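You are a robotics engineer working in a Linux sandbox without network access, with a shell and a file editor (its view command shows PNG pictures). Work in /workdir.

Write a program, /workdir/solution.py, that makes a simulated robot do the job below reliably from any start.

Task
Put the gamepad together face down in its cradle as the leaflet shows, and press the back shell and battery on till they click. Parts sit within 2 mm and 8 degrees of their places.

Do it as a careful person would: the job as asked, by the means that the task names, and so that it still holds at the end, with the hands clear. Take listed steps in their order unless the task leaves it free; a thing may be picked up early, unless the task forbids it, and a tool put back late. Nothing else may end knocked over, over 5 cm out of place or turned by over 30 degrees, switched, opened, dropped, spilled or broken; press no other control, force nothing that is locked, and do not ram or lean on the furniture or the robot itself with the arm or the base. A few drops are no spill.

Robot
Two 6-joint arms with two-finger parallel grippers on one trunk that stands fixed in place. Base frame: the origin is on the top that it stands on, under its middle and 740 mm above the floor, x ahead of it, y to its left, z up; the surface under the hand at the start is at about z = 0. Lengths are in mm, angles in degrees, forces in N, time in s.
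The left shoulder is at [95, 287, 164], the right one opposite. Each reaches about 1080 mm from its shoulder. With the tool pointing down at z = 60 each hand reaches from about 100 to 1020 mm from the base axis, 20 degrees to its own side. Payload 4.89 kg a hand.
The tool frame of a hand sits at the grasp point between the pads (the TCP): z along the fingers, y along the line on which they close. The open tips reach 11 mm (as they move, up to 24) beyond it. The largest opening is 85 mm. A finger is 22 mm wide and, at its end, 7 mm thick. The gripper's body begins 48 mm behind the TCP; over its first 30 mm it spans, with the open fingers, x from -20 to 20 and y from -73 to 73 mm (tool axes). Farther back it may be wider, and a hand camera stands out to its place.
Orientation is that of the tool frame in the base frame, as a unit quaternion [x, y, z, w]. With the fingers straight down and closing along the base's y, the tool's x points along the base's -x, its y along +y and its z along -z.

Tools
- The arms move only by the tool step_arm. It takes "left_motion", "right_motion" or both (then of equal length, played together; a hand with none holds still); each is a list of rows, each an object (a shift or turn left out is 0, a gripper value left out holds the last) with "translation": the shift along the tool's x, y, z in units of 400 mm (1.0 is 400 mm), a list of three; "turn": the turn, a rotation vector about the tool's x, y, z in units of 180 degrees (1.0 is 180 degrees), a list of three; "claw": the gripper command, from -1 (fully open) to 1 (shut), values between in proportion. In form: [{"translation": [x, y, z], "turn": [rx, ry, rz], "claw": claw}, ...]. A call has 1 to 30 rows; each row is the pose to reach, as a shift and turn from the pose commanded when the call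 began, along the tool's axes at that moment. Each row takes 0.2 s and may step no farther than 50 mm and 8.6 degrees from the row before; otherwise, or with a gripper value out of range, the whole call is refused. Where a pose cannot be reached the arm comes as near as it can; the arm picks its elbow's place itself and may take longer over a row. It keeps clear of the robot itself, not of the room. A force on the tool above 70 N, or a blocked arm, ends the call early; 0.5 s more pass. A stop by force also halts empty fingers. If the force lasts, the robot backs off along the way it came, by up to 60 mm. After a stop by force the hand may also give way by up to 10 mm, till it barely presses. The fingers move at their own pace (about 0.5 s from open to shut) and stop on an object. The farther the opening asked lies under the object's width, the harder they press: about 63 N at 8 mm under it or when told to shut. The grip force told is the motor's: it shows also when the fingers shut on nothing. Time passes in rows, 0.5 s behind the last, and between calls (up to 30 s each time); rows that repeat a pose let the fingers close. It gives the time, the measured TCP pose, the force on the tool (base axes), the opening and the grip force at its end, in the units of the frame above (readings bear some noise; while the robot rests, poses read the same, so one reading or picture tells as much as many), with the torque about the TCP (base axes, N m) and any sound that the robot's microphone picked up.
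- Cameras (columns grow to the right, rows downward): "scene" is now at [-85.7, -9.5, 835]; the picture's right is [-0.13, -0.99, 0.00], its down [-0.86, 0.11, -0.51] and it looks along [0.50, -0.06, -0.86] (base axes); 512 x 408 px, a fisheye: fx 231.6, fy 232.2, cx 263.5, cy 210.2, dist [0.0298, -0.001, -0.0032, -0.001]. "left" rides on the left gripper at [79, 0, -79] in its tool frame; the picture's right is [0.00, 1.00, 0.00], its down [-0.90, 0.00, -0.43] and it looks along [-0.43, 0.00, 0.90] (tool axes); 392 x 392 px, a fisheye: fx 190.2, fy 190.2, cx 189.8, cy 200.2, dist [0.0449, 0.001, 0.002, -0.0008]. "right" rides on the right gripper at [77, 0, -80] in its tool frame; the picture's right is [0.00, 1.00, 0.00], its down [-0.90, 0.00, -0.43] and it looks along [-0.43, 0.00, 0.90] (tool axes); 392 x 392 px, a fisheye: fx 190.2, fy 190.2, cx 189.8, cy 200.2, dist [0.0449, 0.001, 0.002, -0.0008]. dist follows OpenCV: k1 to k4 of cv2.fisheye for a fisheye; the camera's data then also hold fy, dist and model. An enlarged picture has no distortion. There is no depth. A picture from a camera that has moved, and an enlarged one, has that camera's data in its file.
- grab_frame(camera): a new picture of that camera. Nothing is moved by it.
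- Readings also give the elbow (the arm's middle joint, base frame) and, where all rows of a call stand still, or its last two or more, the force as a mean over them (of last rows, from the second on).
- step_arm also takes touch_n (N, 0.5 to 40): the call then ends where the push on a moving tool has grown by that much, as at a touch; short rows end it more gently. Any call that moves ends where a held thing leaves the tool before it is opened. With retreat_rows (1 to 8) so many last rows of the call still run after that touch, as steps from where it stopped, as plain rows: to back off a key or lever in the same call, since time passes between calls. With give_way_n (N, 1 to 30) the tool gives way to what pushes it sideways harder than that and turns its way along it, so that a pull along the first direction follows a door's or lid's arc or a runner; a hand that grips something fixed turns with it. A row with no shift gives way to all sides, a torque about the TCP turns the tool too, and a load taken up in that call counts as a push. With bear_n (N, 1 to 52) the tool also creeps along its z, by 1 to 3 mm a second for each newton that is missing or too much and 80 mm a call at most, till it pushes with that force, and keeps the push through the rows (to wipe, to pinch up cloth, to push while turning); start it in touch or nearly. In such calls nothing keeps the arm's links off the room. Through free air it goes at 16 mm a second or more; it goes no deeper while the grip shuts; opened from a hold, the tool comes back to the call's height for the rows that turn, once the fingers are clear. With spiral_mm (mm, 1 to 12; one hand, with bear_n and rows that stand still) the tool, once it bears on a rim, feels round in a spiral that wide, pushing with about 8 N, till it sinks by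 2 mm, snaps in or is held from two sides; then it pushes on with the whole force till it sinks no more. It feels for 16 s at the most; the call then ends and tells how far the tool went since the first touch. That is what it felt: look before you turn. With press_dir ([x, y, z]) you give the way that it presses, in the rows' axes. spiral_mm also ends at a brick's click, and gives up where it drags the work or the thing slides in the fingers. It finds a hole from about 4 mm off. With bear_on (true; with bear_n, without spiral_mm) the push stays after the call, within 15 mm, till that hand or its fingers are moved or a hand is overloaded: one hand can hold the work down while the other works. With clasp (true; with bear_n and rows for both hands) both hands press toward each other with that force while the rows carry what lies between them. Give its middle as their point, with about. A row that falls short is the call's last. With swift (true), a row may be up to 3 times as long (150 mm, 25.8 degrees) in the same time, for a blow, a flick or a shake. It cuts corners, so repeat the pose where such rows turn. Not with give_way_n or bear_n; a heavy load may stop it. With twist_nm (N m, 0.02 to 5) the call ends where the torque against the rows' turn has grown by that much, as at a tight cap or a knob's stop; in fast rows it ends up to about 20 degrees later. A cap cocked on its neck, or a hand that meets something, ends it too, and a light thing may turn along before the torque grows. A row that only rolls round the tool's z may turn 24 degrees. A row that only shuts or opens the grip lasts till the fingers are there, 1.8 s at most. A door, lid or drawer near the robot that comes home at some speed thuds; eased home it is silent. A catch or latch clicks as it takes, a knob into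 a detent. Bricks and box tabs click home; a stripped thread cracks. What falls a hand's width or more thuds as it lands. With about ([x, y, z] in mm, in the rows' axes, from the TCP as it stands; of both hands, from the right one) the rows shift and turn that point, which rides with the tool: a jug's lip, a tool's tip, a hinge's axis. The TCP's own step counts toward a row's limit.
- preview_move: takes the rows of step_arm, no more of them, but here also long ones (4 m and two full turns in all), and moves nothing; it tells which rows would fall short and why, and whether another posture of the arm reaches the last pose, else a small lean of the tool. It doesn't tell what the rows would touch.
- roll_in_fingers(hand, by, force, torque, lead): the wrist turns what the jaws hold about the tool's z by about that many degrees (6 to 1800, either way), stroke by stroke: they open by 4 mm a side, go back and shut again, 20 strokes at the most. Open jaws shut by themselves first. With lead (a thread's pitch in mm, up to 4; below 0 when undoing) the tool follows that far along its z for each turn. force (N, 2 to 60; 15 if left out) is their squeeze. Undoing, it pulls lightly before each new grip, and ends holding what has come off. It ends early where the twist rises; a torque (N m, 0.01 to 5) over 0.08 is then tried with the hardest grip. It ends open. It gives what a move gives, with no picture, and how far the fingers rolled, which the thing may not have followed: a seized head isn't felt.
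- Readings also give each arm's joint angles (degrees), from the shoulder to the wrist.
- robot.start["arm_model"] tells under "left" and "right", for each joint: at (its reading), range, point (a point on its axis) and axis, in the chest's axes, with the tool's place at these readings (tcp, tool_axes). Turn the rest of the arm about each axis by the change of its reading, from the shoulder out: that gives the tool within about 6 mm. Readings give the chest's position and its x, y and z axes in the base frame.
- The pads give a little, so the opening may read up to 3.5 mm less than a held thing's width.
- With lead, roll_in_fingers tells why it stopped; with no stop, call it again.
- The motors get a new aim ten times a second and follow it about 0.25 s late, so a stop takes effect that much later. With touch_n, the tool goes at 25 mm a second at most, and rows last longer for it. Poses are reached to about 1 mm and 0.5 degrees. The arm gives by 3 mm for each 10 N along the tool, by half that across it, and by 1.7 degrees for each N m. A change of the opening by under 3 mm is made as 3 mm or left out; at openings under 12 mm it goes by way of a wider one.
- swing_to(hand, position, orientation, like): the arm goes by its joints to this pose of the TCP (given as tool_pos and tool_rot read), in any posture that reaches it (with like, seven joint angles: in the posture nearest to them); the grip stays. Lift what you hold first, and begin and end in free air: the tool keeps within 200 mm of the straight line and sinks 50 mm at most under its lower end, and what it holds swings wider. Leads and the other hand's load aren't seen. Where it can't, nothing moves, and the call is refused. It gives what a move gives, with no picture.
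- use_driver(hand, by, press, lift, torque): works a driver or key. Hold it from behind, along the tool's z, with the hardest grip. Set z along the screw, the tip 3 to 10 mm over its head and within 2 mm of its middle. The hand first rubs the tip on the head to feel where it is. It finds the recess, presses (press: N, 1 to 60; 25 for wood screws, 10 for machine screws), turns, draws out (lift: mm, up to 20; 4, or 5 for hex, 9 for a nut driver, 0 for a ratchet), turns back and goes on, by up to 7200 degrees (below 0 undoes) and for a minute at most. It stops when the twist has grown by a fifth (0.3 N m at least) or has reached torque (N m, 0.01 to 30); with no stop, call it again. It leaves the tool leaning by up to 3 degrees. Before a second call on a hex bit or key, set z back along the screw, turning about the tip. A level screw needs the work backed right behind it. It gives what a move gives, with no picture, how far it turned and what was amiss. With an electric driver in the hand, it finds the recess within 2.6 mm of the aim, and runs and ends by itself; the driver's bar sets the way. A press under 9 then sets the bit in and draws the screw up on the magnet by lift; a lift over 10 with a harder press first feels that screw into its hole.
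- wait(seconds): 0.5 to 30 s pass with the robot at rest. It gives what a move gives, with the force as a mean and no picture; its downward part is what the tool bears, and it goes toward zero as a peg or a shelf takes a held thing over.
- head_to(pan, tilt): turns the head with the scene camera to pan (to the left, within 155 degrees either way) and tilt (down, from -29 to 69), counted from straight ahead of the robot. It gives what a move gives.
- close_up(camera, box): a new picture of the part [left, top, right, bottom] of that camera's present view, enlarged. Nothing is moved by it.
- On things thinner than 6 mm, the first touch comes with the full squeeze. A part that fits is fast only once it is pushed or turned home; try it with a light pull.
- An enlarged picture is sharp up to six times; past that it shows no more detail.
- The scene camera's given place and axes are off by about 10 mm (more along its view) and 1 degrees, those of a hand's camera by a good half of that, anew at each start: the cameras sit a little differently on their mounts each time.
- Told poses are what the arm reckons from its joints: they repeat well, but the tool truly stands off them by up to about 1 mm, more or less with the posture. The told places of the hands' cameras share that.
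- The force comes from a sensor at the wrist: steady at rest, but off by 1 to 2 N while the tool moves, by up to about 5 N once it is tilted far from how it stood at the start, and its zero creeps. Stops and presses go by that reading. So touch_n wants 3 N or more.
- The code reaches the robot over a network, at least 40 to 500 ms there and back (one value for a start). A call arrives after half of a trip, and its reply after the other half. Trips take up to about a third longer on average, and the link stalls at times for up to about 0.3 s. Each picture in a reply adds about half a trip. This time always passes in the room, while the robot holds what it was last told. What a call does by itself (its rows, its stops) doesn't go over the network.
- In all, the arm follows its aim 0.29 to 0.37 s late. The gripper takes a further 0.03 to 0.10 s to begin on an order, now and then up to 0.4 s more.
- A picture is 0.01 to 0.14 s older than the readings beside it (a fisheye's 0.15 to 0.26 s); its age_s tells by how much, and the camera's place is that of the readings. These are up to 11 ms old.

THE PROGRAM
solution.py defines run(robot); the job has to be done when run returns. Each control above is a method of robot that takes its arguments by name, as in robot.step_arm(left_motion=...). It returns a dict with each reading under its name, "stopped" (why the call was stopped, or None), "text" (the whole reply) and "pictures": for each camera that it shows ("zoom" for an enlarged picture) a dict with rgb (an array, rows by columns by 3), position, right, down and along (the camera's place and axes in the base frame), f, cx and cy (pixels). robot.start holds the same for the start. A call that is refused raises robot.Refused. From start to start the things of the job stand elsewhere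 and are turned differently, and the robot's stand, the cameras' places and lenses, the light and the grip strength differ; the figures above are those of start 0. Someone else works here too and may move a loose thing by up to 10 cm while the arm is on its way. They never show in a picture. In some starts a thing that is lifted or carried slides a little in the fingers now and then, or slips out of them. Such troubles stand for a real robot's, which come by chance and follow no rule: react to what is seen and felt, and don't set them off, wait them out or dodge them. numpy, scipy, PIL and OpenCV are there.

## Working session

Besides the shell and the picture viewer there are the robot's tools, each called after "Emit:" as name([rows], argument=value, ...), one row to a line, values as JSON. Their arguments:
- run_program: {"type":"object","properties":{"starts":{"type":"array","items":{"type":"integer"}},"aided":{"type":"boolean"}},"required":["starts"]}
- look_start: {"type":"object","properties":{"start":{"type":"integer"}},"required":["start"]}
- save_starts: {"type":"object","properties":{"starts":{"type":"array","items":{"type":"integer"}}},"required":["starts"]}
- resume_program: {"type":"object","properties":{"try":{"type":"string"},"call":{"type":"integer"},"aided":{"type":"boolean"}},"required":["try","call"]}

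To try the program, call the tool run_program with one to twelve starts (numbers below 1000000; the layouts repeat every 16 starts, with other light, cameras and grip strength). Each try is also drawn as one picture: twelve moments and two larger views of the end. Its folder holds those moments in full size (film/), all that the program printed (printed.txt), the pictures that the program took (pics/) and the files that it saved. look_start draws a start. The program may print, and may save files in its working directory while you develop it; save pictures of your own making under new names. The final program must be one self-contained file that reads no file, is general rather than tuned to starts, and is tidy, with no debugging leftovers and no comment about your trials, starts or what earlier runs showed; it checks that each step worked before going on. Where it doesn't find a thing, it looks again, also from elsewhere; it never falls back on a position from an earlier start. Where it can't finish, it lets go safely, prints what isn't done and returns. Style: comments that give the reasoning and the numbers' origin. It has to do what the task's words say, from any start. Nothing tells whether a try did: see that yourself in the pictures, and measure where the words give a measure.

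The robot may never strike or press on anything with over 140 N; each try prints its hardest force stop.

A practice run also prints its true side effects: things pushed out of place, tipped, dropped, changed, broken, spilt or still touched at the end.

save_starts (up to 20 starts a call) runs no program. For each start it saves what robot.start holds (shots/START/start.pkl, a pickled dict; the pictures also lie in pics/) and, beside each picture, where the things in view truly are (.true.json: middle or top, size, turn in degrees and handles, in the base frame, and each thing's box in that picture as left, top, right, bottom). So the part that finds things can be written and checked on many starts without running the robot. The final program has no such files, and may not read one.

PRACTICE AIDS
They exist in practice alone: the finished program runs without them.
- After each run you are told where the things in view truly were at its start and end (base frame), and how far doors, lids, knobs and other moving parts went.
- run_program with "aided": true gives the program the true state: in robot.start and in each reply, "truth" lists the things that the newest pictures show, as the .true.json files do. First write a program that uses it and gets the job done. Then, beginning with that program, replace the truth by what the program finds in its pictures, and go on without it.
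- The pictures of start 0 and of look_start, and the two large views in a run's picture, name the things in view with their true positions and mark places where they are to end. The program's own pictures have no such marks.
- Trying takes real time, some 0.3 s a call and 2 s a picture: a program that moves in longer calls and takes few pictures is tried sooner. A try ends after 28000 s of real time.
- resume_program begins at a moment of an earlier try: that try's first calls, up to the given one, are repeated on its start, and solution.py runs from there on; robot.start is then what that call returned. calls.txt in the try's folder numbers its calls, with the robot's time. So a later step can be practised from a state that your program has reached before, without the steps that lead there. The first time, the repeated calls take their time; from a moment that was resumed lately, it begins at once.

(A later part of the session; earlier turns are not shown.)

```bash
cd /workdir && wc -l src/*.py && ls runs | tail -20
```

```text
   226 src/a_geometry.py
    27 src/aa_debug.py
   200 src/b_parts.py
   404 src/c_vision.py
   386 src/d_arm.py
   296 src/e_bench.py
   140 src/f_grasp.py
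   474 src/g_work.py
    41 src/z_run.py
  2194 total
026_start7
026_start8
026_start9
027_start0
027_start10
027_start13
027_start7
027_start8
027_start9
028_start0
029_start0
030_start0
031_start0
031_start9
032_start0
032_start1
032_start2
032_start7
032_start8
032_start9
```

```bash
cd /workdir && cat src/a_geometry.py src/aa_debug.py src/b_parts.py
```

```text
import copy
import functools
import itertools

import cv2
import numpy as np
from scipy.optimize import least_squares
from scipy.spatial.transform import Rotation

# ---------------------------------------------------------------------------
# Geometry. Lengths are in mm, angles in degrees, poses are 4x4 matrices.
# ---------------------------------------------------------------------------

X, Y, Z = np.eye(3)


def unit(v):
    v = np.asarray(v, float)
    return v / (np.linalg.norm(v, axis=-1, keepdims=True) + 1e-12)


def rot(axis, degrees=None):
    """Rotation about an axis, or by a rotation vector in degrees."""
    vector = np.asarray(axis, float) if degrees is None else unit(axis) * degrees
    return cv2.Rodrigues(np.radians(vector))[0]


def rotvec(R):
    return np.degrees(Rotation.from_matrix(R).as_rotvec())


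def pose(p=(0, 0, 0), R=None):
    T = np.eye(4)
    T[:3, 3] = p
    if R is not None:
        T[:3, :3] = R
    return T


def inv(T):
    return pose(-T[:3, :3].T @ T[:3, 3], T[:3, :3].T)


def apply(T, points):
    return np.asarray(points, float) @ T[:3, :3].T + T[:3, 3]


def shifted(T, by):
    return pose(T[:3, 3] + by, T[:3, :3])


def flat(x, y, z, yaw=0.0):
    return pose((x, y, z), rot(Z, yaw))


def heading(v):
    return np.degrees(np.arctan2(v[1], v[0]))


def bearing(azimuth, tilt):
    """The direction that is tilted so far from straight up, toward that azimuth."""
    return rot(Z, azimuth) @ rot(Y, tilt) @ Z


def angle_between(a, b):
    return np.degrees(np.arccos(np.clip(unit(a) @ unit(b), -1, 1)))


def distance(A, B):
    return np.linalg.norm(A[:3, 3] - B[:3, 3])


def turn_between(A, B):
    return np.linalg.norm(rotvec(A[:3, :3] @ B[:3, :3].T))


def tilt_of(T):
    return angle_between(T[:3, 2], Z)


def wrap(degrees, period=360.0):
    return (degrees + period / 2) % period - period / 2


def turn_onto(a, b):
    """The least rotation that takes direction a to direction b."""
    axis = np.cross(a, b)
    if np.linalg.norm(axis) < 1e-9:
        axis = np.cross(a, X if abs(unit(a)[0]) < 0.9 else Y)
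    return rot(axis, angle_between(a, b))


def levelled(T):
    return pose(T[:3, 3], turn_onto(T[:3, 2], Z) @ T[:3, :3])


def arc(cx, cy, r, start, end):
    a = np.radians(np.linspace(start, end, max(2, int(abs(end - start) / 10) + 1)))
    return np.stack([cx + r * np.cos(a), cy + r * np.sin(a)], 1)


def circle(cx, cy, r):
    return arc(cx, cy, r, 0, 360)[:-1]


def rectangle(x0, x1, y0, y1, r=0.0):
    if not r:
        return np.array([[x1, y1], [x0, y1], [x0, y0], [x1, y0]], float)
    return np.vstack([arc(x1 - r, y1 - r, r, 0, 90), arc(x0 + r, y1 - r, r, 90, 180),
                      arc(x0 + r, y0 + r, r, 180, 270), arc(x1 - r, y0 + r, r, 270, 360)])


def cross(cx, cy, length, width):
    a, b = length / 2, width / 2
    arm = np.array([[a, -b], [a, b], [b, b]])
    return np.vstack([arm @ rot(Z, 90 * k)[:2, :2].T for k in range(4)]) + [cx, cy]


def mirrored(half):
    """The whole outline from its half at y > 0, both running counter-clockwise."""
    return np.vstack([half, half[::-1] * [1, -1]])


class Solid:
    """A part's shape as a stack of prisms (outline, z0, z1, holes), with points along its edges.

    Each edge point has a tangent and the normals of the two faces that meet there. From these
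    and a voxel copy of the shape follows which of the points a camera sees.
    """

    def __init__(self, prisms, spacing=1.0, voxel=0.25, fillet=0.0):
        self.prisms = [(np.asarray(p[0], float), p[1], p[2], p[3] if len(p) > 3 else []) for p in prisms]
        self.corners = np.vstack([np.c_[outline, np.full(len(outline), z)]
                                  for outline, z0, z1, _ in self.prisms for z in (z0, z1)])
        self.low, self.high = self.corners.min(0), self.corners.max(0)
        self.middle = (self.low + self.high) / 2
        self.radius = np.linalg.norm(self.corners - self.middle, axis=1).max()
        self.voxel, self.fillet = voxel, fillet
        self._fill_voxels()
        edges = []
        for outline, z0, z1, holes in self.prisms:
            for contour in [outline] + [np.asarray(h, float)[::-1] for h in holes]:
                edges += self._edges_of(contour, z0, z1, spacing)
        self.group = np.concatenate([np.full(len(e[0]), k) for k, e in enumerate(edges)])
        self.points, self.tangents, self.face_a, self.face_b, self.smooth = map(np.concatenate, zip(*edges))
        self.outside = self.points + 1.6 * voxel * unit(self.face_a + self.face_b)
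        # Where two prisms meet flush or in a hollow corner, there is no edge to be seen.
        aside = 1.3 * voxel * (self.face_a - self.face_b) * ~self.smooth[:, None]
        exposed = ~(self.contains(self.outside) | self.contains(self.points + aside)
                    & aside.any(1) | self.contains(self.points - aside) & aside.any(1))
        for name in ('group', 'points', 'tangents', 'face_a', 'face_b', 'smooth', 'outside'):
            setattr(self, name, getattr(self, name)[exposed])

    def _fill_voxels(self):
        self.origin = self.low - 2 * self.voxel
        size = np.ceil((self.high - self.origin) / self.voxel).astype(int) + 3
        self.filled = np.zeros(size, bool)
        heights = self.origin[2] + self.voxel * np.arange(size[2])
        for outline, z0, z1, holes in self.prisms:
            layer = np.zeros(size[:2], np.uint8)
            for value, contour in [(1, outline)] + [(0, h) for h in holes]:
                cells = (np.asarray(contour) - self.origin[:2]) / self.voxel
                cv2.fillPoly(layer, [np.round(cells[:, ::-1] * 16).astype(np.int32)], value, shift=4)
            self.filled[:, :, (heights >= z0) & (heights <= z1)] |= layer[:, :, None] > 0

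    @staticmethod
    def _edges_of(contour, z0, z1, spacing):
        sides = np.roll(contour, -1, 0) - contour
        lengths = np.linalg.norm(sides, axis=1)
        contour, sides, lengths = (a[lengths > 1e-6] for a in (contour, sides, lengths))
        tangents = np.c_[unit(sides), np.zeros(len(sides))]
        normals = np.cross(tangents, Z)
        ends = np.cumsum(lengths)
        count = max(8, int(ends[-1] / spacing))
        along = (np.arange(count) + 0.5) * ends[-1] / count
        k = np.searchsorted(ends, along)
        xy = contour[k] + sides[k] * (1 - (ends[k] - along) / lengths[k])[:, None]
        edges = [(np.c_[xy, np.full(count, z)], tangents[k], normals[k], np.tile(up * Z, (count, 1)),
                  np.zeros(count, bool)) for z, up in ((z1, 1), (z0, -1))]
        # Upright edges: corners, and on round walls the lines that can become the outline.
        rungs = max(1, int((z1 - z0) / spacing))
        heights = z0 + (np.arange(rungs) + 0.5) * (z1 - z0) / rungs
        before = np.roll(normals, 1, 0)
        k = np.repeat(np.arange(len(contour)), rungs)
        smooth = (normals * before).sum(1) > np.cos(np.radians(35))
        edges.append((np.c_[contour[k], np.tile(heights, len(contour))], np.tile(Z, (len(k), 1)),
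                      normals[k], before[k], smooth[k]))
        return edges

    def contains(self, points):
        cells = np.round((points - self.origin) / self.voxel).astype(np.int32)
        np.clip(cells, 0, np.array(self.filled.shape) - 1, out=cells)
        return self.filled[cells[..., 0], cells[..., 1], cells[..., 2]]

    def hides(self, points, eye):
        """Whether this solid lies between each point and the eye (both in its own frame)."""
        rays = unit(eye - points)
        with np.errstate(divide='ignore', invalid='ignore'):
            a, b = (self.low - points) / rays, (self.high - points) / rays
        near = np.maximum(np.nanmax(np.minimum(a, b), axis=1), 0)
        far = np.nanmin(np.maximum(a, b), axis=1)
        through = np.nonzero(far > near)[0]
        hidden = np.zeros(len(points), bool)
        if len(through):
            steps = near[through, None] + np.linspace(0, 1, 32) * (far - near)[through, None]
            hidden[through] = self.contains(points[through, None] + steps[..., None] * rays[through, None]).any(1)
        return hidden

    def seen_from(self, eye):
        """Indices of the edge points seen from the eye, and which of them lie on an outline."""
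        rays = eye - self.points
        front_a, front_b = (rays * self.face_a).sum(1) > 0, (rays * self.face_b).sum(1) > 0
        outline = front_a != front_b
        k = np.nonzero(outline | (front_a & ~self.smooth))[0]
        k = k[~self.hides(self.outside[k], eye)]
        return k, outline[k]

    def rounded(self, k, outline, eye):
        """Where these edge points appear from the eye, given that the edges are rounded."""
        if not self.fillet:
            return self.points[k]
        corner = self.face_a[k] + self.face_b[k]
        grazed = unit(np.cross(self.tangents[k], eye - self.points[k]))
        grazed *= np.sign((grazed * corner).sum(1, keepdims=True))
        shift = np.where(outline[:, None], grazed, unit(corner)) - corner
        return self.points[k] + self.fillet * shift * ~self.smooth[k, None]


import time as _time, pickle as _pickle, hashlib as _hashlib
_T0 = _time.time()
def note(*a):
    with open('log.txt', 'a') as f: print('[%4d]' % (_time.time() - _T0), *a, file=f)
def shown(T): return '%s y%.1f t%.1f' % (np.round(T[:3, 3], 2).tolist(), heading(T[:3, 0]), tilt_of(T))
def _names():
    g = globals()
    names = {id(v): k for k, v in g.items() if isinstance(v, (type, Solid, Kind)) and getattr(v, '__module__', None) == Solid.__module__}
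    names.update({id(v.solid): k + '.solid' for k, v in g.items() if isinstance(v, Kind)})
    names.update({id(v): 'BUTTONS[%r]' % k for k, v in BUTTONS.items()})
    names.update({id(v): 'Bench.' + k for k, v in vars(Bench).items() if isinstance(v, Solid)})
    return names
class _Keeper(_pickle.Pickler):
    def persistent_id(self, o):
        if id(o) in self.names: return ('name', self.names[id(o)])
        if isinstance(o, Rig): return ('name', 'None')
        if isinstance(o, Overhead): return ('over', o.source, o.low, len(o.rgb))
        if isinstance(o, Picture): return ('pic', _hashlib.md5(o.rgb.tobytes()).hexdigest(), o.camera, o.f, o.centre, o.dist, o.tool, o.opening, o.white)
        if isinstance(o, dict) and 'rgb' in o: return ('name', 'None')
_KEPT = [0]
def keep(tag, *things):
    _KEPT[0] += 1
    with open('k%03d_%s.pkl' % (_KEPT[0], tag), 'wb') as f:
        k = _Keeper(f); k.names = _names(); k.dump(things)
    print('       kept', _KEPT[0], tag) if False else None


def tip_depth(opening):
    """How far the finger tips reach beyond the TCP: they swing on links 57 mm long."""
    return np.sqrt(57.15 ** 2 - (opening / 2 - 5.3) ** 2) - 32.3


def finger_boxes(opening):
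    """Boxes (low and high corner in tool axes) round the two pads, their backings and their links."""
    tip, half = tip_depth(opening), opening / 2
    boxes = []
    for low, high in (((-11, half, tip - 38), (11, half + 7.5, tip)),
                      ((-7.5, half + 7.5, tip - 38), (7.5, half + 14.5, tip - 6)),
                      ((-19, min(half + 2, 12), -60), (19, half + 35, tip - 36))):
        boxes += [(np.array(low), np.array(high)),
                  (np.array([low[0], -high[1], low[2]]), np.array([high[0], -low[1], high[2]]))]
    return boxes


# The gripper's knuckles, its body, the box on its back and the camera's housing.
BODY_BOXES = [(np.array(low), np.array(high)) for low, high in (
    ((-20, -73, -90), (20, 73, -46)), ((-42, -45, -200), (42, 45, -76)),
    ((-64, -24, -128), (-40, 24, -76)), ((68, -20, -118), (107, 20, -76)))]


ROUND_OF_FOUR = np.array([(12.5, 0), (-12.5, 0), (0, 12.5), (0, -12.5)])    # the coloured buttons, and a pad's domes


def shell_outline(grow=0.0):
    """Both shells' outline: x runs toward the shoulder keys, y to the left as it lies in the cradle."""
    return mirrored(np.vstack([arc(25, 62, 14 + grow, 0, 90), arc(-3, 62, 14 + grow, 90, 110),
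                               arc(-15, 52, 24 + grow, 78, 248), arc(-26.9, 20.6, 9.9 - grow, 68, 0)]))


def face_shell():
    holes = [circle(6 + dx, 48 + dy, 6) for dx, dy in ROUND_OF_FOUR]
    home = [circle(18, 0, 6), rectangle(-5.6, -0.4, 3.7, 14.3), rectangle(-5.6, -0.4, -14.3, -3.7)]
    plus = [cross(6, -48, 24.6, 8.6)]
    wall = np.vstack([[[39, 54.5]], shell_outline(), [[39, -54.5], [37, -54.5]], shell_outline(-2)[::-1], [[37, 54.5]]])
    prisms = [(shell_outline(), 0, 2.5, holes + home + plus), (wall, 2.5, 10.2), (rectangle(37, 39, -25, 25), 2.5, 10.2),
              (circle(6, 48, 21), 2.5, 5.4, holes), (rectangle(-12, 28, -19, 19), 2.5, 5.4, home),
              (circle(6, -48, 17), 2.5, 5.4, plus),
              (rectangle(35.2, 36.7, -5, 5), 2.5, 14), (rectangle(-14.7, -13.2, -5, 5), 2.5, 14)]
    for s in (1, -1):
        prisms += [(circle(-26.3, 52.8 * s, 9.2), 2.5, 8, [circle(-26.3, 52.8 * s, 8)]),
                   (circle(18, 15 * s, 3.5), 5, 15), (circle(18, 15 * s, 1.7), 15, 20),
                   (rectangle(29, 30.6, 40 * s - 10, 40 * s + 10), 2.5, 8),
                   (rectangle(7, 17, 73 * s - 0.75, 73 * s + 0.75), 2.5, 14)]
        prisms += [(circle(6 + dx, 48 * s + dy, 1.6), 2.5, 14.5) for dx in (14.2, -14.2) for dy in (14.2, -14.2)]
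    return Solid(prisms, 1.5, 0.4)


def cradle():
    pocket = shell_outline(0.5)
    pocket = pocket[(pocket[:, 1] > 28)]
    cheek = np.vstack([[[39.5, 58], [48, 58]], arc(40, 78, 8, 0, 90), arc(-40, 78, 8, 90, 180), [[-48, 28]], pocket[::-1]])
    return Solid([(rectangle(-51.8, 51.8, -89.8, 89.8), 0, 7.6), (rectangle(-48, 48, -86, 86, 8), 7.6, 13, [shell_outline(-4)]),
                  (cheek, 13, 19), ((cheek * [1, -1])[::-1], 13, 19)], 1.5, 0.5)


def back_shell():
    return Solid([(shell_outline(), 0, 14), (rectangle(-7, 31, -31, 31, 1.5), 14, 18, [rectangle(-4.5, 28.5, -28.5, 28.5)])],
                 1.5, 0.4)


def circuit_board():
    return Solid([(rectangle(-20, 20, -66, 66, 6), 0, 1.6, [circle(10, 15, 2.25), circle(10, -15, 2.25)]),
                  (rectangle(-2.5, 10.5, -45, -27), 1.6, 4), (rectangle(-13.5, -2.5, -5.5, 5.5), 1.6, 2.8),
                  (rectangle(-17.5, -12.5, 45.5, 54.5), 1.6, 5), (rectangle(-17.5, -12.5, -54.5, -45.5), 1.6, 5)], 1.0, 0.3)


def contact_pad():
    quarter = np.vstack([arc(0, 0, 21, -37, 37), arc(14.2, 14.2, 2.75, -30, -240)])
    outline = np.vstack([quarter @ rot(Z, 90 * k)[:2, :2].T for k in range(4)])
    # Of the four domes, only the black pills on top have clear edges.
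    return Solid([(outline, 0, 2.9)] + [(circle(x, y, 2.7), 4.2, 4.7) for x, y in ROUND_OF_FOUR], 0.8, 0.25)


def battery():
    return Solid([(rectangle(-16, 16, -28, 28), 0, 13.4)], 1.0, 0.4, fillet=1.2)


def button():
    return Solid([(circle(0, 0, 4.7), 0, 0.9), (circle(0, 0, 5.8), 0.9, 8), (circle(0, 0, 7.03), 8, 13)], 0.8)


def motor():
    return Solid([(circle(0, 0, 6.4), 0, 1), (circle(0, 0, 7.53), 1, 13), (circle(0, 0, 6.02), 13, 18)], 0.8)


def cross_key():
    return Solid([(cross(0, 0, 23.5, 7.3), 0, 8), (circle(0, 0, 14.5), 8, 11.5), (circle(0, 0, 2.5), 12.6, 12.9)], 0.8)


def menu_strip():
    return Solid([(rectangle(-2, 2, 4.1, 13.9), 0, 7.9), (rectangle(-2, 2, -13.9, -4.1), 0, 7.9),
                  (rectangle(-6, 6, -15.95, 15.95), 7.9, 12)], 0.8, fillet=0.5)


def shoulder_key():
    return Solid([(rectangle(-5.75, -0.65, -17.9, 17.9), 0, 9.9), (rectangle(-0.65, 5.75, -14, 14), 0, 9.9)], 0.8, fillet=0.8)


class Pinch:
    """Two opposite faces to grip: the frame's y runs between them, and they span x and z in that frame.

    offsets: how far beside the pads' middle they may be held.
    """

    def __init__(self, width, x, z, frame=np.eye(4), offsets=(0, -2.5, 2.5, -5, 5, -7.5, 7.5), cost=0.0):
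        self.width, self.frame, self.offsets, self.cost = width, frame, offsets, cost
        self.patch = np.array([[a, 0, b] for a in np.linspace(*x, 9) for b in np.linspace(*z, 9)])


class Kind:
    """What a part looks like, how it can lie, how it can be gripped and how it goes in.

    colours: ranges of hue, saturation and value (against the table's white).
    spins: in how many turns about its z it is the same; flips: whether it is the same upside down.
    rolls: the turns about its y in which it rests.
    depths: how far the finger tips may reach past the top of the faces that they grip.
    entry: how far over its seat it first meets its hole, pins or walls.
    drop: how far over its seat it may be let go, with those already guiding it.
    squeeze: how far under its width the fingers are told to close.
    top: the point at which it is pressed; proud: how far over its seat it may rest until it has clicked.
    stand: the height of the bars or the post on which it is laid out.
    berth: how much more room the fingers keep while they hold it.
    """

    def __init__(self, name, solid, colours, spins, rolls, pinches, depths, entry, drop, squeeze=3.0, flips=False,
                 top=None, proud=0.0, stand=0.0, berth=0.0):
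        self.name, self.solid, self.colours, self.spins, self.rolls = name, solid, colours, spins, rolls
        self.pinches, self.depths, self.entry, self.drop, self.squeeze = pinches, depths, entry, drop, squeeze
        self.top, self.proud = (0, 0, solid.high[2]) if top is None else top, proud
        self.stand, self.berth, self.small = stand, berth, solid.radius < 25
        self.symmetries = [flat(0, 0, 0, 360 * k / spins) for k in range(spins)]
        if flips:
            self.symmetries.append(pose((0, 0, solid.high[2]), rot(X, 180)))

    def attitudes(self, roll, leaning=False):
        """Rotations in which it may lie with that roll: on a flat top, or leaning on something."""
        yaws = np.arange(0, 360 if roll % 180 else 360 / self.spins, 12 if self.small else 5)
        leans = [rot(bearing(azimuth, 90), 20 if self.small else 9) for azimuth in range(0, 360, 60)]
        return [lean @ rot(Z, yaw) @ rot(Y, roll) for lean in (leans if leaning else [np.eye(3)]) for yaw in yaws]

    def nearest(self, T, like):
        """Of the poses that look the same as T, the one that is turned most like the given one."""
        if self.spins == ROUND:
            return pose(T[:3, 3], turn_onto(like[:3, 2], T[:3, 2]) @ like[:3, :3])
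        return max((T @ S for S in self.symmetries), key=lambda U: np.trace(U[:3, :3].T @ like[:3, :3]))

    def upright(self, T):
        """Of the poses that look the same as T, the least tilted; a round part gets a level y."""
        if self.spins == ROUND:
            return pose(T[:3, 3], rot(Z, heading(T[:3, 2]) if tilt_of(T) > 5 else 0) @ rot(Y, tilt_of(T) * (tilt_of(T) > 5)))
        return min((T @ S for S in self.symmetries[:1] + self.symmetries[self.spins:]), key=tilt_of)


ROUND = 24
ACROSS = flat(0, 0, 0, 90)
PALE, GREEN = (0, 360, 0, 0.2, 0.55, 9), (105, 165, 0.1, 1, 0.05, 9)
GREYS = [(0, 360, 0, 0.11, 0, 0.75), (180, 340, 0, 0.3, 0, 0.85)]    # bluish against the warm white, and never green
BOARD_TOP, CRADLE_FLOOR = 10.0, 8.0
BOARD = Solid([(rectangle(-130, 130, -300, 300), 0, BOARD_TOP)], 10.0, 2.0)
CRADLE = cradle()
BUTTON = button()
BUTTONS = {colour: Kind(colour + ' button', BUTTON, [ranges], ROUND, (0, 80, 180),
                        [Pinch(14, (0, 0), (8, 13)), Pinch(11.6, (0, 0), (0.9, 7.5), cost=3.0)],
                        depths=(3, 4, 5.5, 7), entry=8.0, drop=8.0)
           for colour, ranges in (('green', (112, 136, 0.5, 1, 0.15, 9)), ('white', PALE), ('orange', (12, 35, 0.45, 1, 0.2, 9)),
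                                  ('blue', (205, 240, 0.4, 1, 0.12, 9)), ('pink', (300, 355, 0.12, 0.65, 0.2, 9)))}
STRIP = Kind('menu strip', menu_strip(), GREYS, 2, (0, 62, 180),
             [Pinch(32, (-5.5, 5.5), (8.2, 11.8)), Pinch(12, (-10, 10), (8.2, 11.8), ACROSS, (0,), 2.0),
              Pinch(27.8, (-1.5, 1.5), (0.5, 7.5), cost=3.0)],
             depths=(3, 4, 6, 9), entry=7.9, drop=6.5)
CROSS = Kind('cross key', cross_key(), GREYS, 4, (0, 70, 174),
             [Pinch(29, (0, 0), (8, 11.5), flat(0, 0, 0, turn), (0, -3, 3, -6, 6), abs(turn) / 60) for turn in range(-30, 46, 15)]
             + [Pinch(23.5, (-3.5, 3.5), (0, 7.5), cost=3.0)],
             depths=(3, 4, 6), entry=8.0, drop=6.5)
MOTOR = Kind('motor', motor(), [(30, 62, 0.45, 1, 0.12, 9), (0, 360, 0, 0.2, 0, 9)], ROUND, (0, 90, 180),
             [Pinch(15, (0, 0), (1, 13))], depths=(3.5, 5, 7, 9), entry=5.5, drop=3.0)
KEY = Kind('shoulder key', shoulder_key(), [(348, 12, 0.35, 1, 0.12, 9)], 1, (0, 90, 270),
           [Pinch(36, (-5.3, -1.1), (0.4, 9.6)), Pinch(11.5, (-10, 10), (0.4, 9.6), ACROSS, (0,), 1.0),
            Pinch(10, (-5, 5), (-10, 10), pose((0, 0, 5), rot(X, 90)), (0,), 3.0),
            Pinch(28, (-0.2, 5.3), (0.4, 9.6), cost=1.0)],
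           depths=(3, 4, 6), entry=7.7, drop=4.0, flips=True)
# A squeezed rubber pad jumps when a finger knocks against something, hence its berth.
PAD = Kind('contact pad', contact_pad(), [(0, 360, 0, 0.2, 0.3, 9)], 4, (0,),
           [Pinch(42, (0, 0), (0, 2.9), flat(0, 0, 0, turn), (0, -3, 3, -6, 6), abs(turn) / 30) for turn in range(-20, 21, 10)],
           depths=(2, 3.3, 4), entry=4.1, drop=7.2, squeeze=3.5, stand=9.0, berth=1.5)
CIRCUIT = Kind('circuit board', circuit_board(), [(255, 295, 0.35, 1, 0.15, 9)], 1, (0,),
               [Pinch(40, (-3, 3), (0, 1.6), flat(0, y, 0, 90), (0,), abs(y) / 30) for y in (0, -18, 18)],
               depths=(0.7, 3.5, 4.5), entry=5.0, drop=2.5, top=(-6, 0, 2.8), stand=10.0)
FACE = Kind('face shell', face_shell(), [PALE], 1, (0,), [Pinch(56, (-3, 3), (0, 10), flat(11, 0, 0, 90), (0,))],
            depths=(5.5, 7), entry=6.0, drop=1.0, squeeze=5.0, top=(0, 0, 5.4), stand=6.0)
BACK = Kind('back shell', back_shell(), [PALE], 1, (0,), [Pinch(56, (-3, 3), (0, 14), flat(11, 0, 0, 90), (0,))],
            depths=(7, 10), entry=6.0, drop=4.0, squeeze=5.0, top=(12, 0, 14), proud=2.0)
BATTERY = Kind('battery', battery(), GREYS, 2, (0, 90),
               [Pinch(32, (-5, 5), (1, 12.6), ACROSS, (0, -7, 7)), Pinch(56, (-5, 5), (1, 12.6), offsets=(0,), cost=2.0)],
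               depths=(5, 7), entry=4.0, drop=2.5, squeeze=5.0, proud=2.5)
```

```bash
cd /workdir && cat src/c_vision.py
```

```text
# ---------------------------------------------------------------------------
# Pictures, and fitting a shape's edges to them
# ---------------------------------------------------------------------------

class Picture:
    """A picture with its camera's pose (x right, y down, z along the view)."""

    def __init__(self, data, camera):
        self.rgb = np.ascontiguousarray(data['rgb'])
        self.camera = camera
        self.f = np.array([data['f'], data.get('fy', data['f'])], float)
        self.centre = np.array([data['cx'], data['cy']], float)
        self.dist = np.asarray(data['dist'], float) if data.get('model') == 'fisheye' else None
        self.tool, self.opening = None, None
        self.white = np.full(3, 200.0)
        self._smooth, self._edge_maps, self._hsv = None, {}, None

    @property
    def eye(self):
        return self.camera[:3, 3]

    @property
    def smooth(self):
        if self._smooth is None:
            # The square root lifts dark edges, as on the black parts, without much lifting the grain.
            self._smooth = cv2.GaussianBlur(20 * np.sqrt(self.rgb.astype(np.float32) + 12), (0, 0), 0.8)
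        return self._smooth

    def coloured(self, colours):
        """Which pixels lie in one of these ranges of hue, saturation and value."""
        if self._hsv is None:
            balanced = cv2.GaussianBlur(self.rgb, (0, 0), 0.7) / self.white
            self._hsv = np.moveaxis(cv2.cvtColor(balanced.astype(np.float32), cv2.COLOR_RGB2HSV), -1, 0)
        h, s, v = self._hsv
        mask = np.zeros(h.shape, bool)
        for h0, h1, s0, s1, v0, v1 in colours:
            # In the dark, grain alone gives some saturation.
            mask |= ((h - h0) % 360 <= ((h1 - h0) % 360 or 360)) & (s >= s0) & (s * v <= s1 * v + 0.015) & (v >= v0) & (v <= v1)
        return mask

    def silhouette(self, solid, T):
        mask = np.zeros(self.rgb.shape[:2], np.uint8)
        for outline, z0, z1, _ in solid.prisms:
            for z in np.linspace(z0, z1, int(z1 - z0) + 2):
                pixels = self.project(apply(T, np.c_[outline, np.full(len(outline), z)]))
                cv2.fillPoly(mask, [np.round(np.clip(pixels, -2000, 2000) * 8).astype(np.int32)], 1, shift=3)
        return mask

    def edge_maps(self, shrink):
        """Edge strength for eight directions, in the picture shrunk by that factor, spread by a pixel or two."""
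        if shrink not in self._edge_maps:
            small = cv2.resize(self.smooth, None, fx=1 / shrink, fy=1 / shrink, interpolation=cv2.INTER_AREA)
            dx, dy = (cv2.Sobel(small, cv2.CV_32F, *order, scale=0.25) for order in ((1, 0), (0, 1)))
            xx, yy, xy = (dx * dx).sum(2), (dy * dy).sum(2), (dx * dy).sum(2)
            step, normal = np.sqrt(xx + yy), 0.5 * np.arctan2(2 * xy, xx - yy)
            across = np.stack([np.cos(normal), np.sin(normal)], -1)
            grid = np.stack(np.meshgrid(np.arange(step.shape[1]), np.arange(step.shape[0])), -1)
            ridge = (step >= sample(step, grid + across)) & (step >= sample(step, grid - across))
            strength = ridge * np.maximum(step - EDGE_FLOOR / 2, 0) / (step + 3 * EDGE_FLOOR)
            maps = [cv2.dilate((strength * np.cos(normal - k * np.pi / 8) ** 8).astype(np.float32), np.ones((3, 3)))
                    for k in range(8)]
            self._edge_maps[shrink] = np.array([np.pad(cv2.GaussianBlur(m, (0, 0), 0.8), 1) for m in maps])
        return self._edge_maps[shrink]

    def project(self, points):
        d = (np.asarray(points, float) - self.eye) @ self.camera[:3, :3]
        if self.dist is None:
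            return self.centre + self.f * d[..., :2] / np.maximum(d[..., 2:], 1e-3)
        r = np.linalg.norm(d[..., :2], axis=-1, keepdims=True) + 1e-9
        theta = np.arctan2(r, d[..., 2:])
        bent = theta * np.polyval(np.r_[self.dist[::-1], 1], theta ** 2)
        return self.centre + self.f * d[..., :2] * bent / r

    def px_per_mm(self, point):
        return self.f[0] / max((point - self.eye) @ self.camera[:3, 2], 1.0)

    def inside(self, pixels, margin=2.0):
        height, width = self.rgb.shape[:2]
        return ((pixels >= margin) & (pixels <= np.array([width, height]) - 1 - margin)).all(-1)

    def behind_hand(self, points):
        """Whether the hand that carries the camera hides these points."""
        if self.tool is None:
            return np.zeros(np.shape(points)[:-1], bool)
        to_tool = inv(self.tool)
        eye = apply(to_tool, self.eye)
        rays = apply(to_tool, points) - eye
        rays[rays == 0] = 1e-9
        hidden = np.zeros(rays.shape[:-1], bool)
        for low, high in finger_boxes(self.opening) + BODY_BOXES[:1]:
            a, b = (low - 0.6 - eye) / rays, (high + 0.6 - eye) / rays
            enter, leave = np.minimum(a, b).max(-1), np.maximum(a, b).min(-1)
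            hidden |= (enter < leave) & (enter < 1) & (leave > 0)
        return hidden


def sample(image, pixels):
    pixels = np.asarray(pixels, np.float32)
    return cv2.remap(image, pixels[..., 0], pixels[..., 1], cv2.INTER_LINEAR, borderMode=cv2.BORDER_REPLICATE)


class Edges:
    """The edge points of a solid that one picture shows, and the picture's edges next to them."""

    def __init__(self, picture, solid, T, others=(), keep=None):
        self.picture = picture
        eye = apply(inv(T), picture.eye)
        k, outline = solid.seen_from(eye)
        world = apply(T, solid.points[k])
        shown = picture.inside(picture.project(world), 3) & ~picture.behind_hand(apply(T, solid.outside[k]))
        # What the solid merely rests on does not hide its lower edge.
        raised = apply(T, solid.outside[k] + 1.2 * unit(eye - solid.outside[k]))
        for other, place in others:
            shown &= ~other.hides(apply(inv(place), raised), apply(inv(place), picture.eye))
        if keep is not None:
            shown &= keep[k]
        self.index, self.outline = k[shown], outline[shown]
        self.points, self.tangents = solid.rounded(self.index, self.outline, eye), solid.tangents[self.index]
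        self.scale = picture.px_per_mm(apply(T, solid.middle))

    def __len__(self):
        return len(self.points)

    def in_picture(self, T):
        """The points' pixels, and the edges' unit tangents and normals there."""
        pixels = self.picture.project(apply(T, self.points))
        along = unit(self.picture.project(apply(T, self.points + 0.3 * self.tangents)) - pixels)
        return pixels, along, along[:, ::-1] * [1, -1]

    def match(self, T, reach):
        """Finds for each point the picture's edge within reach (mm): strong and near ones win."""
        pixels, along, self.normals = self.in_picture(T)
        span = max(reach * self.scale, 2.0)
        offsets = np.arange(-np.ceil(span) - 2, np.ceil(span) + 3)
        line = pixels[:, None] + offsets[None, :, None] * self.normals[:, None]
        a, b, c = (sample(self.picture.smooth, line + s * along[:, None]) for s in (-1.5, 0, 1.5))
        profile = (a + b + c) / 3
        step = np.linalg.norm(profile[:, 2:] - profile[:, :-2], axis=2)
        # An edge that crosses ours, like a line of the mat, also changes along it.
        crossing = np.linalg.norm(c - a, axis=2)[:, 1:-1] / 1.5
        left, mid, right = step[:, :-2], step[:, 1:-1], step[:, 2:]
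        peak = (mid >= left) & (mid > right) & (mid > 1.5 * crossing[:, 1:-1]) & (mid > EDGE_FLOOR)
        strength = mid / (mid + 4 * EDGE_FLOOR)
        best = (peak * strength * np.exp(-(offsets[2:-2] / span) ** 2)).argmax(1)
        row = np.arange(len(best))
        left, mid, right = left[row, best], mid[row, best], right[row, best]
        fine = np.clip(0.5 * (left - right) / np.minimum(left - 2 * mid + right, -1e-6), -0.5, 0.5)
        self.found = pixels + (offsets[2:-2][best] + fine)[:, None] * self.normals
        self.weights = (peak * strength)[row, best] * np.where(self.outline, 1.0, 0.5)

    def misses(self, T):
        """How far (mm) each point lies off the edge that was found for it."""
        return ((self.picture.project(apply(T, self.points)) - self.found) * self.normals).sum(1) / self.scale


EDGE_FLOOR = 5.0          # colour step over two pixels that stands clear of the cameras' grain
COLOUR_WEIGHT = 0.4       # how much the right colour counts beside the right edges
FREE = np.eye(6)          # ways a pose may change in a fit: shifts, then turns, in base axes
LYING = FREE[:, [0, 1, 5]]


def doubt(shifts, turns, R=np.eye(3)):
    """Ways for a fit, each as long as the pose is likely to be off along or about the axes R."""
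    ways = np.zeros((6, 6))
    ways[:3, :3], ways[3:, 3:] = R * shifts, R * turns
    return ways


def nudged(T, pivot, change):
    R = rot(change[3:])
    return pose(pivot + change[:3] + R @ (T[:3, 3] - pivot), R @ T[:3, :3])


def robust_step(residuals, jacobian, weights, reach, hold=0.02, so_far=0.0):
    """A Gauss-Newton step that ignores points far off the rest (Cauchy weights), and is held back toward zero."""
    step = np.zeros(jacobian.shape[1])
    for _ in range(4):
        w = weights / (1 + ((residuals + jacobian @ step) / (0.3 * reach)) ** 2)
        weighted = jacobian.T * w
        step = -np.linalg.solve(weighted @ jacobian + hold * np.eye(len(step)), weighted @ residuals + hold * so_far)
    return step


class Fit:
    """A fitted pose. share: how much of its edges the pictures show; support: the same, weighted by their strength."""

    def __init__(self, T, support, share=0.0):
        self.T, self.support, self.share = T, support, share


def fit_pose(pictures, solid, T, ways=FREE, reaches=(2.5, 1.5, 1.0, 0.6, 0.4), others=(), likely=False):
    """Moves the solid from pose T until its edges lie on the pictures' edges.

    With likely, each way's length tells how far T is likely to be off in that way.
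    """
    seen_at, so_far = None, np.zeros(ways.shape[1])
    for reach in reaches:
        if seen_at is None or np.abs(apply(T, solid.corners) - apply(seen_at, solid.corners)).max() > 0.7:
            views = [v for v in (Edges(p, solid, T, others) for p in pictures) if len(v) >= 5]
            seen_at = T
        if not views:
            return Fit(T, 0.0)
        if not ways.shape[1]:
            break
        for view in views:
            view.match(T, reach)
        pivot = apply(T, solid.middle)
        here, *moved = (np.concatenate([v.misses(nudged(T, pivot, 0.01 * way)) for v in views])
                        for way in [np.zeros(6)] + list(ways.T))
        jacobian = (np.array(moved) - here).T / 0.01
        weights = np.concatenate([v.weights for v in views])
        # Neighbouring points err together: all of them tell as much as one measurement to 0.03 mm.
        step = robust_step(here, jacobian, weights, reach, *((weights.sum() * 0.03 ** 2 + 1e-6, so_far) if likely else ()))
        so_far = so_far + step
        T = nudged(T, pivot, ways @ step)
    for view in views:
        view.match(T, 0.5)
    close = np.concatenate([np.exp(-(v.misses(T) / max(0.3, 1.0 / v.scale)) ** 2) for v in views])
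    weights = np.concatenate([v.weights for v in views])
    total = sum(np.where(v.outline, 1.0, 0.5).sum() for v in views)
    return Fit(T, weights @ close / total, np.mean(close * (weights > 0)))


def refit(pictures, solid, T, ways, others=()):
    """Fits a pose that is likely near T. The narrow search keeps faint edges from being drawn to strong neighbours."""
    return max((fit_pose(pictures, solid, T, ways, reaches, others, likely=True)
                for reaches in ((1.0, 0.7, 0.5, 0.4), (2.5, 1.5, 1.0, 0.6, 0.4))), key=lambda fit: fit.support)


def grid_of(reach, step, heights=(0.0,)):
    """Shifts on a level grid within a circle, at each of the heights."""
    line = np.arange(-np.floor(reach / step), np.floor(reach / step) + 1) * step
    return np.array([[x, y, z] for z in heights for x in line for y in line if np.hypot(x, y) <= reach + 1e-6])


def search_pose(pictures, solid, guesses, shifts, blur, others=(), colours=()):
    """Tries each guess at each shift, letting edges lie about blur (mm) off. Gives the poses, best first."""
    tints = [np.pad(picture.coloured(colours), 1) if colours else None for picture in pictures]
    found = []
    for T in guesses:
        score, total = np.zeros(len(shifts)), 1e-6
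        for picture, tint in zip(pictures, tints):
            edges = Edges(picture, solid, T, others)
            if len(edges) < 5:
                continue
            stride = len(edges) // 70 + 1
            normals = edges.in_picture(T)[2][::stride]
            direction = np.round(np.arctan2(normals[:, 1], normals[:, 0]) * 8 / np.pi).astype(int) % 8
            shrink = max(1.0, round(blur * edges.scale) / 2)
            maps = picture.edge_maps(shrink)
            pixels = picture.project(apply(T, edges.points[::stride]) + shifts[:, None])
            cells = np.clip((pixels + 0.5) / shrink + 1, 0, np.array(maps.shape[:0:-1]) - 1).astype(int)
            weights = np.where(edges.outline[::stride], 1.0, 0.5) * stride
            score += maps[direction, cells[..., 1], cells[..., 0]] @ weights
            total += weights.sum()
            if colours:
                # The mat's lines are edges too, so the colour just inside the part's edges counts as well.
                k = edges.index[::2 * stride]
                inner = solid.points[k] - 1.5 * unit(solid.face_a[k] + solid.face_b[k])
                pixels = picture.project(apply(T, inner) + shifts[:, None])
                cells = np.clip(pixels + 1.5, 0, np.array(tint.shape[::-1]) - 1).astype(int)
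                score += COLOUR_WEIGHT * weights.sum() * tint[cells[..., 1], cells[..., 0]].mean(1)
        found.append(Fit(shifted(T, shifts[score.argmax()]), score.max() / total))
    return sorted(found, key=lambda fit: -fit.support)


def from_above(picture, low, high, z, cell):
    """The picture laid onto the level z, with rows along x and columns along y, and where it shows that level."""
    x, y = np.meshgrid(np.arange(low[0], high[0], cell), np.arange(low[1], high[1], cell), indexing='ij')
    points = np.stack([x, y, np.broadcast_to(z, x.shape)], -1)
    pixels = picture.project(points)
    ahead = (points - picture.eye) @ picture.camera[:3, 2] > 0
    return sample(picture.rgb, pixels), picture.inside(pixels) & ahead & ~picture.behind_hand(points)


class Overhead(Picture):
    """A picture redrawn as from straight above, a pixel to the millimetre on the kit board's level."""

    def __init__(self, picture, centre, half, board):
        self.source, self.low = picture, np.round(centre[:2]) - half
        image, self.shown = from_above(picture, self.low, self.low + 2 * half, BOARD_TOP, 1.0)
        eye = picture.eye
        super().__init__({'rgb': image, 'f': eye[2] - BOARD_TOP, 'cx': eye[1] - self.low[1], 'cy': eye[0] - self.low[0]},
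                         pose(eye, np.stack([Y, X, -Z], 1)))
        self.white = picture.white
        # The ground is the green board, the green mat or the pale table.
        on_board = cv2.erode(self.silhouette(BOARD, board), np.ones((5, 5))) > 0
        self.foreign = self.solid_patches(~self.coloured([GREEN]) & (on_board | ~self.coloured([PALE])))
        # A part of the ground's own colour still stands out by its shading.
        ground = Picture({'rgb': cv2.medianBlur(image, 45), 'f': 1, 'cx': 0, 'cy': 0}, self.camera)
        self.odd = self.foreign | self.solid_patches(np.linalg.norm(self.smooth - ground.smooth, axis=2) > 28)

    def cells(self, points):
        """The rows and columns at which these points show."""
        cells = np.clip(self.project(points) + 0.5, 0, len(self.rgb) - 1).astype(int)
        return cells[:, 1], cells[:, 0]

    def solid_patches(self, mask):
        """The mask without what is as thin as the mat's lines."""
        return cv2.morphologyEx((mask & self.shown).astype(np.uint8), cv2.MORPH_OPEN, np.ones((3, 3))) > 0

    def without(self, mask, things):
        for solid, T in things:
            mask = mask & (cv2.dilate(self.silhouette(solid, T), np.ones((5, 5))) == 0)
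        return mask

    def spots(self, kind, known):
        """The middles of patches that stand out and have this kind's colour, apart from the known things."""
        mask = self.solid_patches(self.without(self.coloured(kind.colours) & self.odd, known))
        size = int(0.9 * np.sqrt(np.prod((kind.solid.high - kind.solid.low)[:2]))) | 1
        share = cv2.GaussianBlur(mask.astype(np.float32), (0, 0), size / 3.5)
        peaks = np.argwhere((share == cv2.dilate(share, np.ones((size, size)))) & (share > 0.2))
        return self.low + np.array(spread(peaks, size)).reshape(-1, 2)


def spread(items, apart, place=lambda item: item):
    """The items in their order, without those that lie near an earlier one."""
    kept = []
    for item in items:
        if all(np.linalg.norm(place(item) - place(other)) > apart for other in kept):
            kept.append(item)
    return kept


def fit_camera(pictures, solid, T, correction, reaches=(2.0, 1.5, 1.0, 0.6, 0.4, 0.3)):
    """Finds how a hand camera truly sits on its mount, and with it the pose of a solid that lies at a known height."""
    def changed(step):
        mount = correction @ pose(step[:3], rot(step[3:6]))
        for picture in pictures:
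            picture.camera = picture.told @ mount
        return mount, nudged(T, T[:3, 3], LYING @ step[6:])

    def misses(step):
        place = changed(step)[1]
        return np.concatenate([view.misses(place) for view in views])

    for reach in reaches:
        changed(np.zeros(9))
        views = [Edges(picture, solid, T) for picture in pictures]
        for view in views:
            view.match(T, reach)
        here = misses(np.zeros(9))
        jacobian = np.array([misses(0.01 * way) - here for way in np.eye(9)]).T / 0.01
        correction, T = changed(robust_step(here, jacobian, np.concatenate([v.weights for v in views]), reach))
    return correction, T


def colour_match(pictures, kind, T):
    """How much of the part's silhouette has its colour, and how much of a band round it."""
    shares = []
    for picture in pictures:
        silhouette, coloured = picture.silhouette(kind.solid, T), picture.coloured(kind.colours)
        mm = picture.px_per_mm(apply(T, kind.solid.middle))
        away = cv2.distanceTransform(1 - silhouette, cv2.DIST_L2, 3)
        band = (away > 0.5 * mm + 1) & (away < 3 * mm + 1)
        if silhouette.any() and band.any():
            shares.append([coloured[silhouette > 0].mean(), coloured[band].mean()])
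    return np.mean(shares, 0) if shares else np.zeros(2)


def shows_pills(pictures, T):
    """Whether a contact pad lies right way up: its outline is the same either way, but its black pills are on top."""
    spots = apply(T, np.c_[np.vstack([ROUND_OF_FOUR, 0.3 * ROUND_OF_FOUR]), np.repeat([4.5, 2.9], 4)])
    shades = np.array([sample(picture.rgb, picture.project(spots)[None]).mean(2)[0] for picture in pictures])
    return np.median(shades[:, :4] / (shades[:, 4:] + 1)) < 0.75


def judged(pictures, kind, fit):
    fit.inside, around = colour_match(pictures, kind, fit.T)
    fit.score = fit.support + COLOUR_WEIGHT * (fit.inside - around)
    return fit


def lying_at(solid, R, spot, level):
    """The pose with that rotation whose middle is over the spot and whose lowest corner is on that level."""
    middle = R @ solid.middle
    return pose((spot[0] - middle[0], spot[1] - middle[1], level - (solid.corners @ R[2]).min()), R)


def recognise(pictures, kind, spot, reach, levels, others=(), leaning=False):
    """The best pose for a part of this kind that lies near the spot on one of these levels."""
    blur = 1.7 if kind.small else 3.0
    reaches = (2.0, 1.4, 1.0, 0.6, 0.4) if kind.small else (4.0, 3.0, 2.0, 1.4, 1.0, 0.6, 0.4)
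    fits = []
    for roll in kind.rolls:
        # What shows of the part is worked out on the highest level, where the ground hides nothing.
        guesses = [lying_at(kind.solid, R, spot, max(levels)) for R in kind.attitudes(roll, leaning)]
        shifts = grid_of(reach, blur, np.array(levels) - max(levels))
        rough = search_pose(pictures, kind.solid, guesses, shifts, blur, colours=kind.colours)
        fits += [fit_pose(pictures, kind.solid, fit.T, FREE, reaches, others) for fit in rough[:3]]
    best = max((judged(pictures, kind, fit) for fit in fits), key=lambda fit: fit.score)
    # A part that has fallen onto others may lean farther than any of the guesses.
    for _ in range(3 * (leaning and best.share < 0.55)):
        middle = apply(best.T, kind.solid.middle)
        guesses = [nudged(best.T, middle, np.r_[0, 0, 0, lean * bearing(azimuth, 90)])
                   for lean in (7, 15) for azimuth in range(0, 360, 45)]
        rough = search_pose(pictures, kind.solid, guesses, grid_of(2 * blur, blur, blur * np.arange(-2, 4)), blur, colours=kind.colours)
        fits = [judged(pictures, kind, fit_pose(pictures, kind.solid, fit.T, FREE, reaches, others)) for fit in rough[:3]]
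        before, best = best, max([best] + fits, key=lambda fit: fit.score)
        if best.score < before.score + 0.02:
            break
    return best
```

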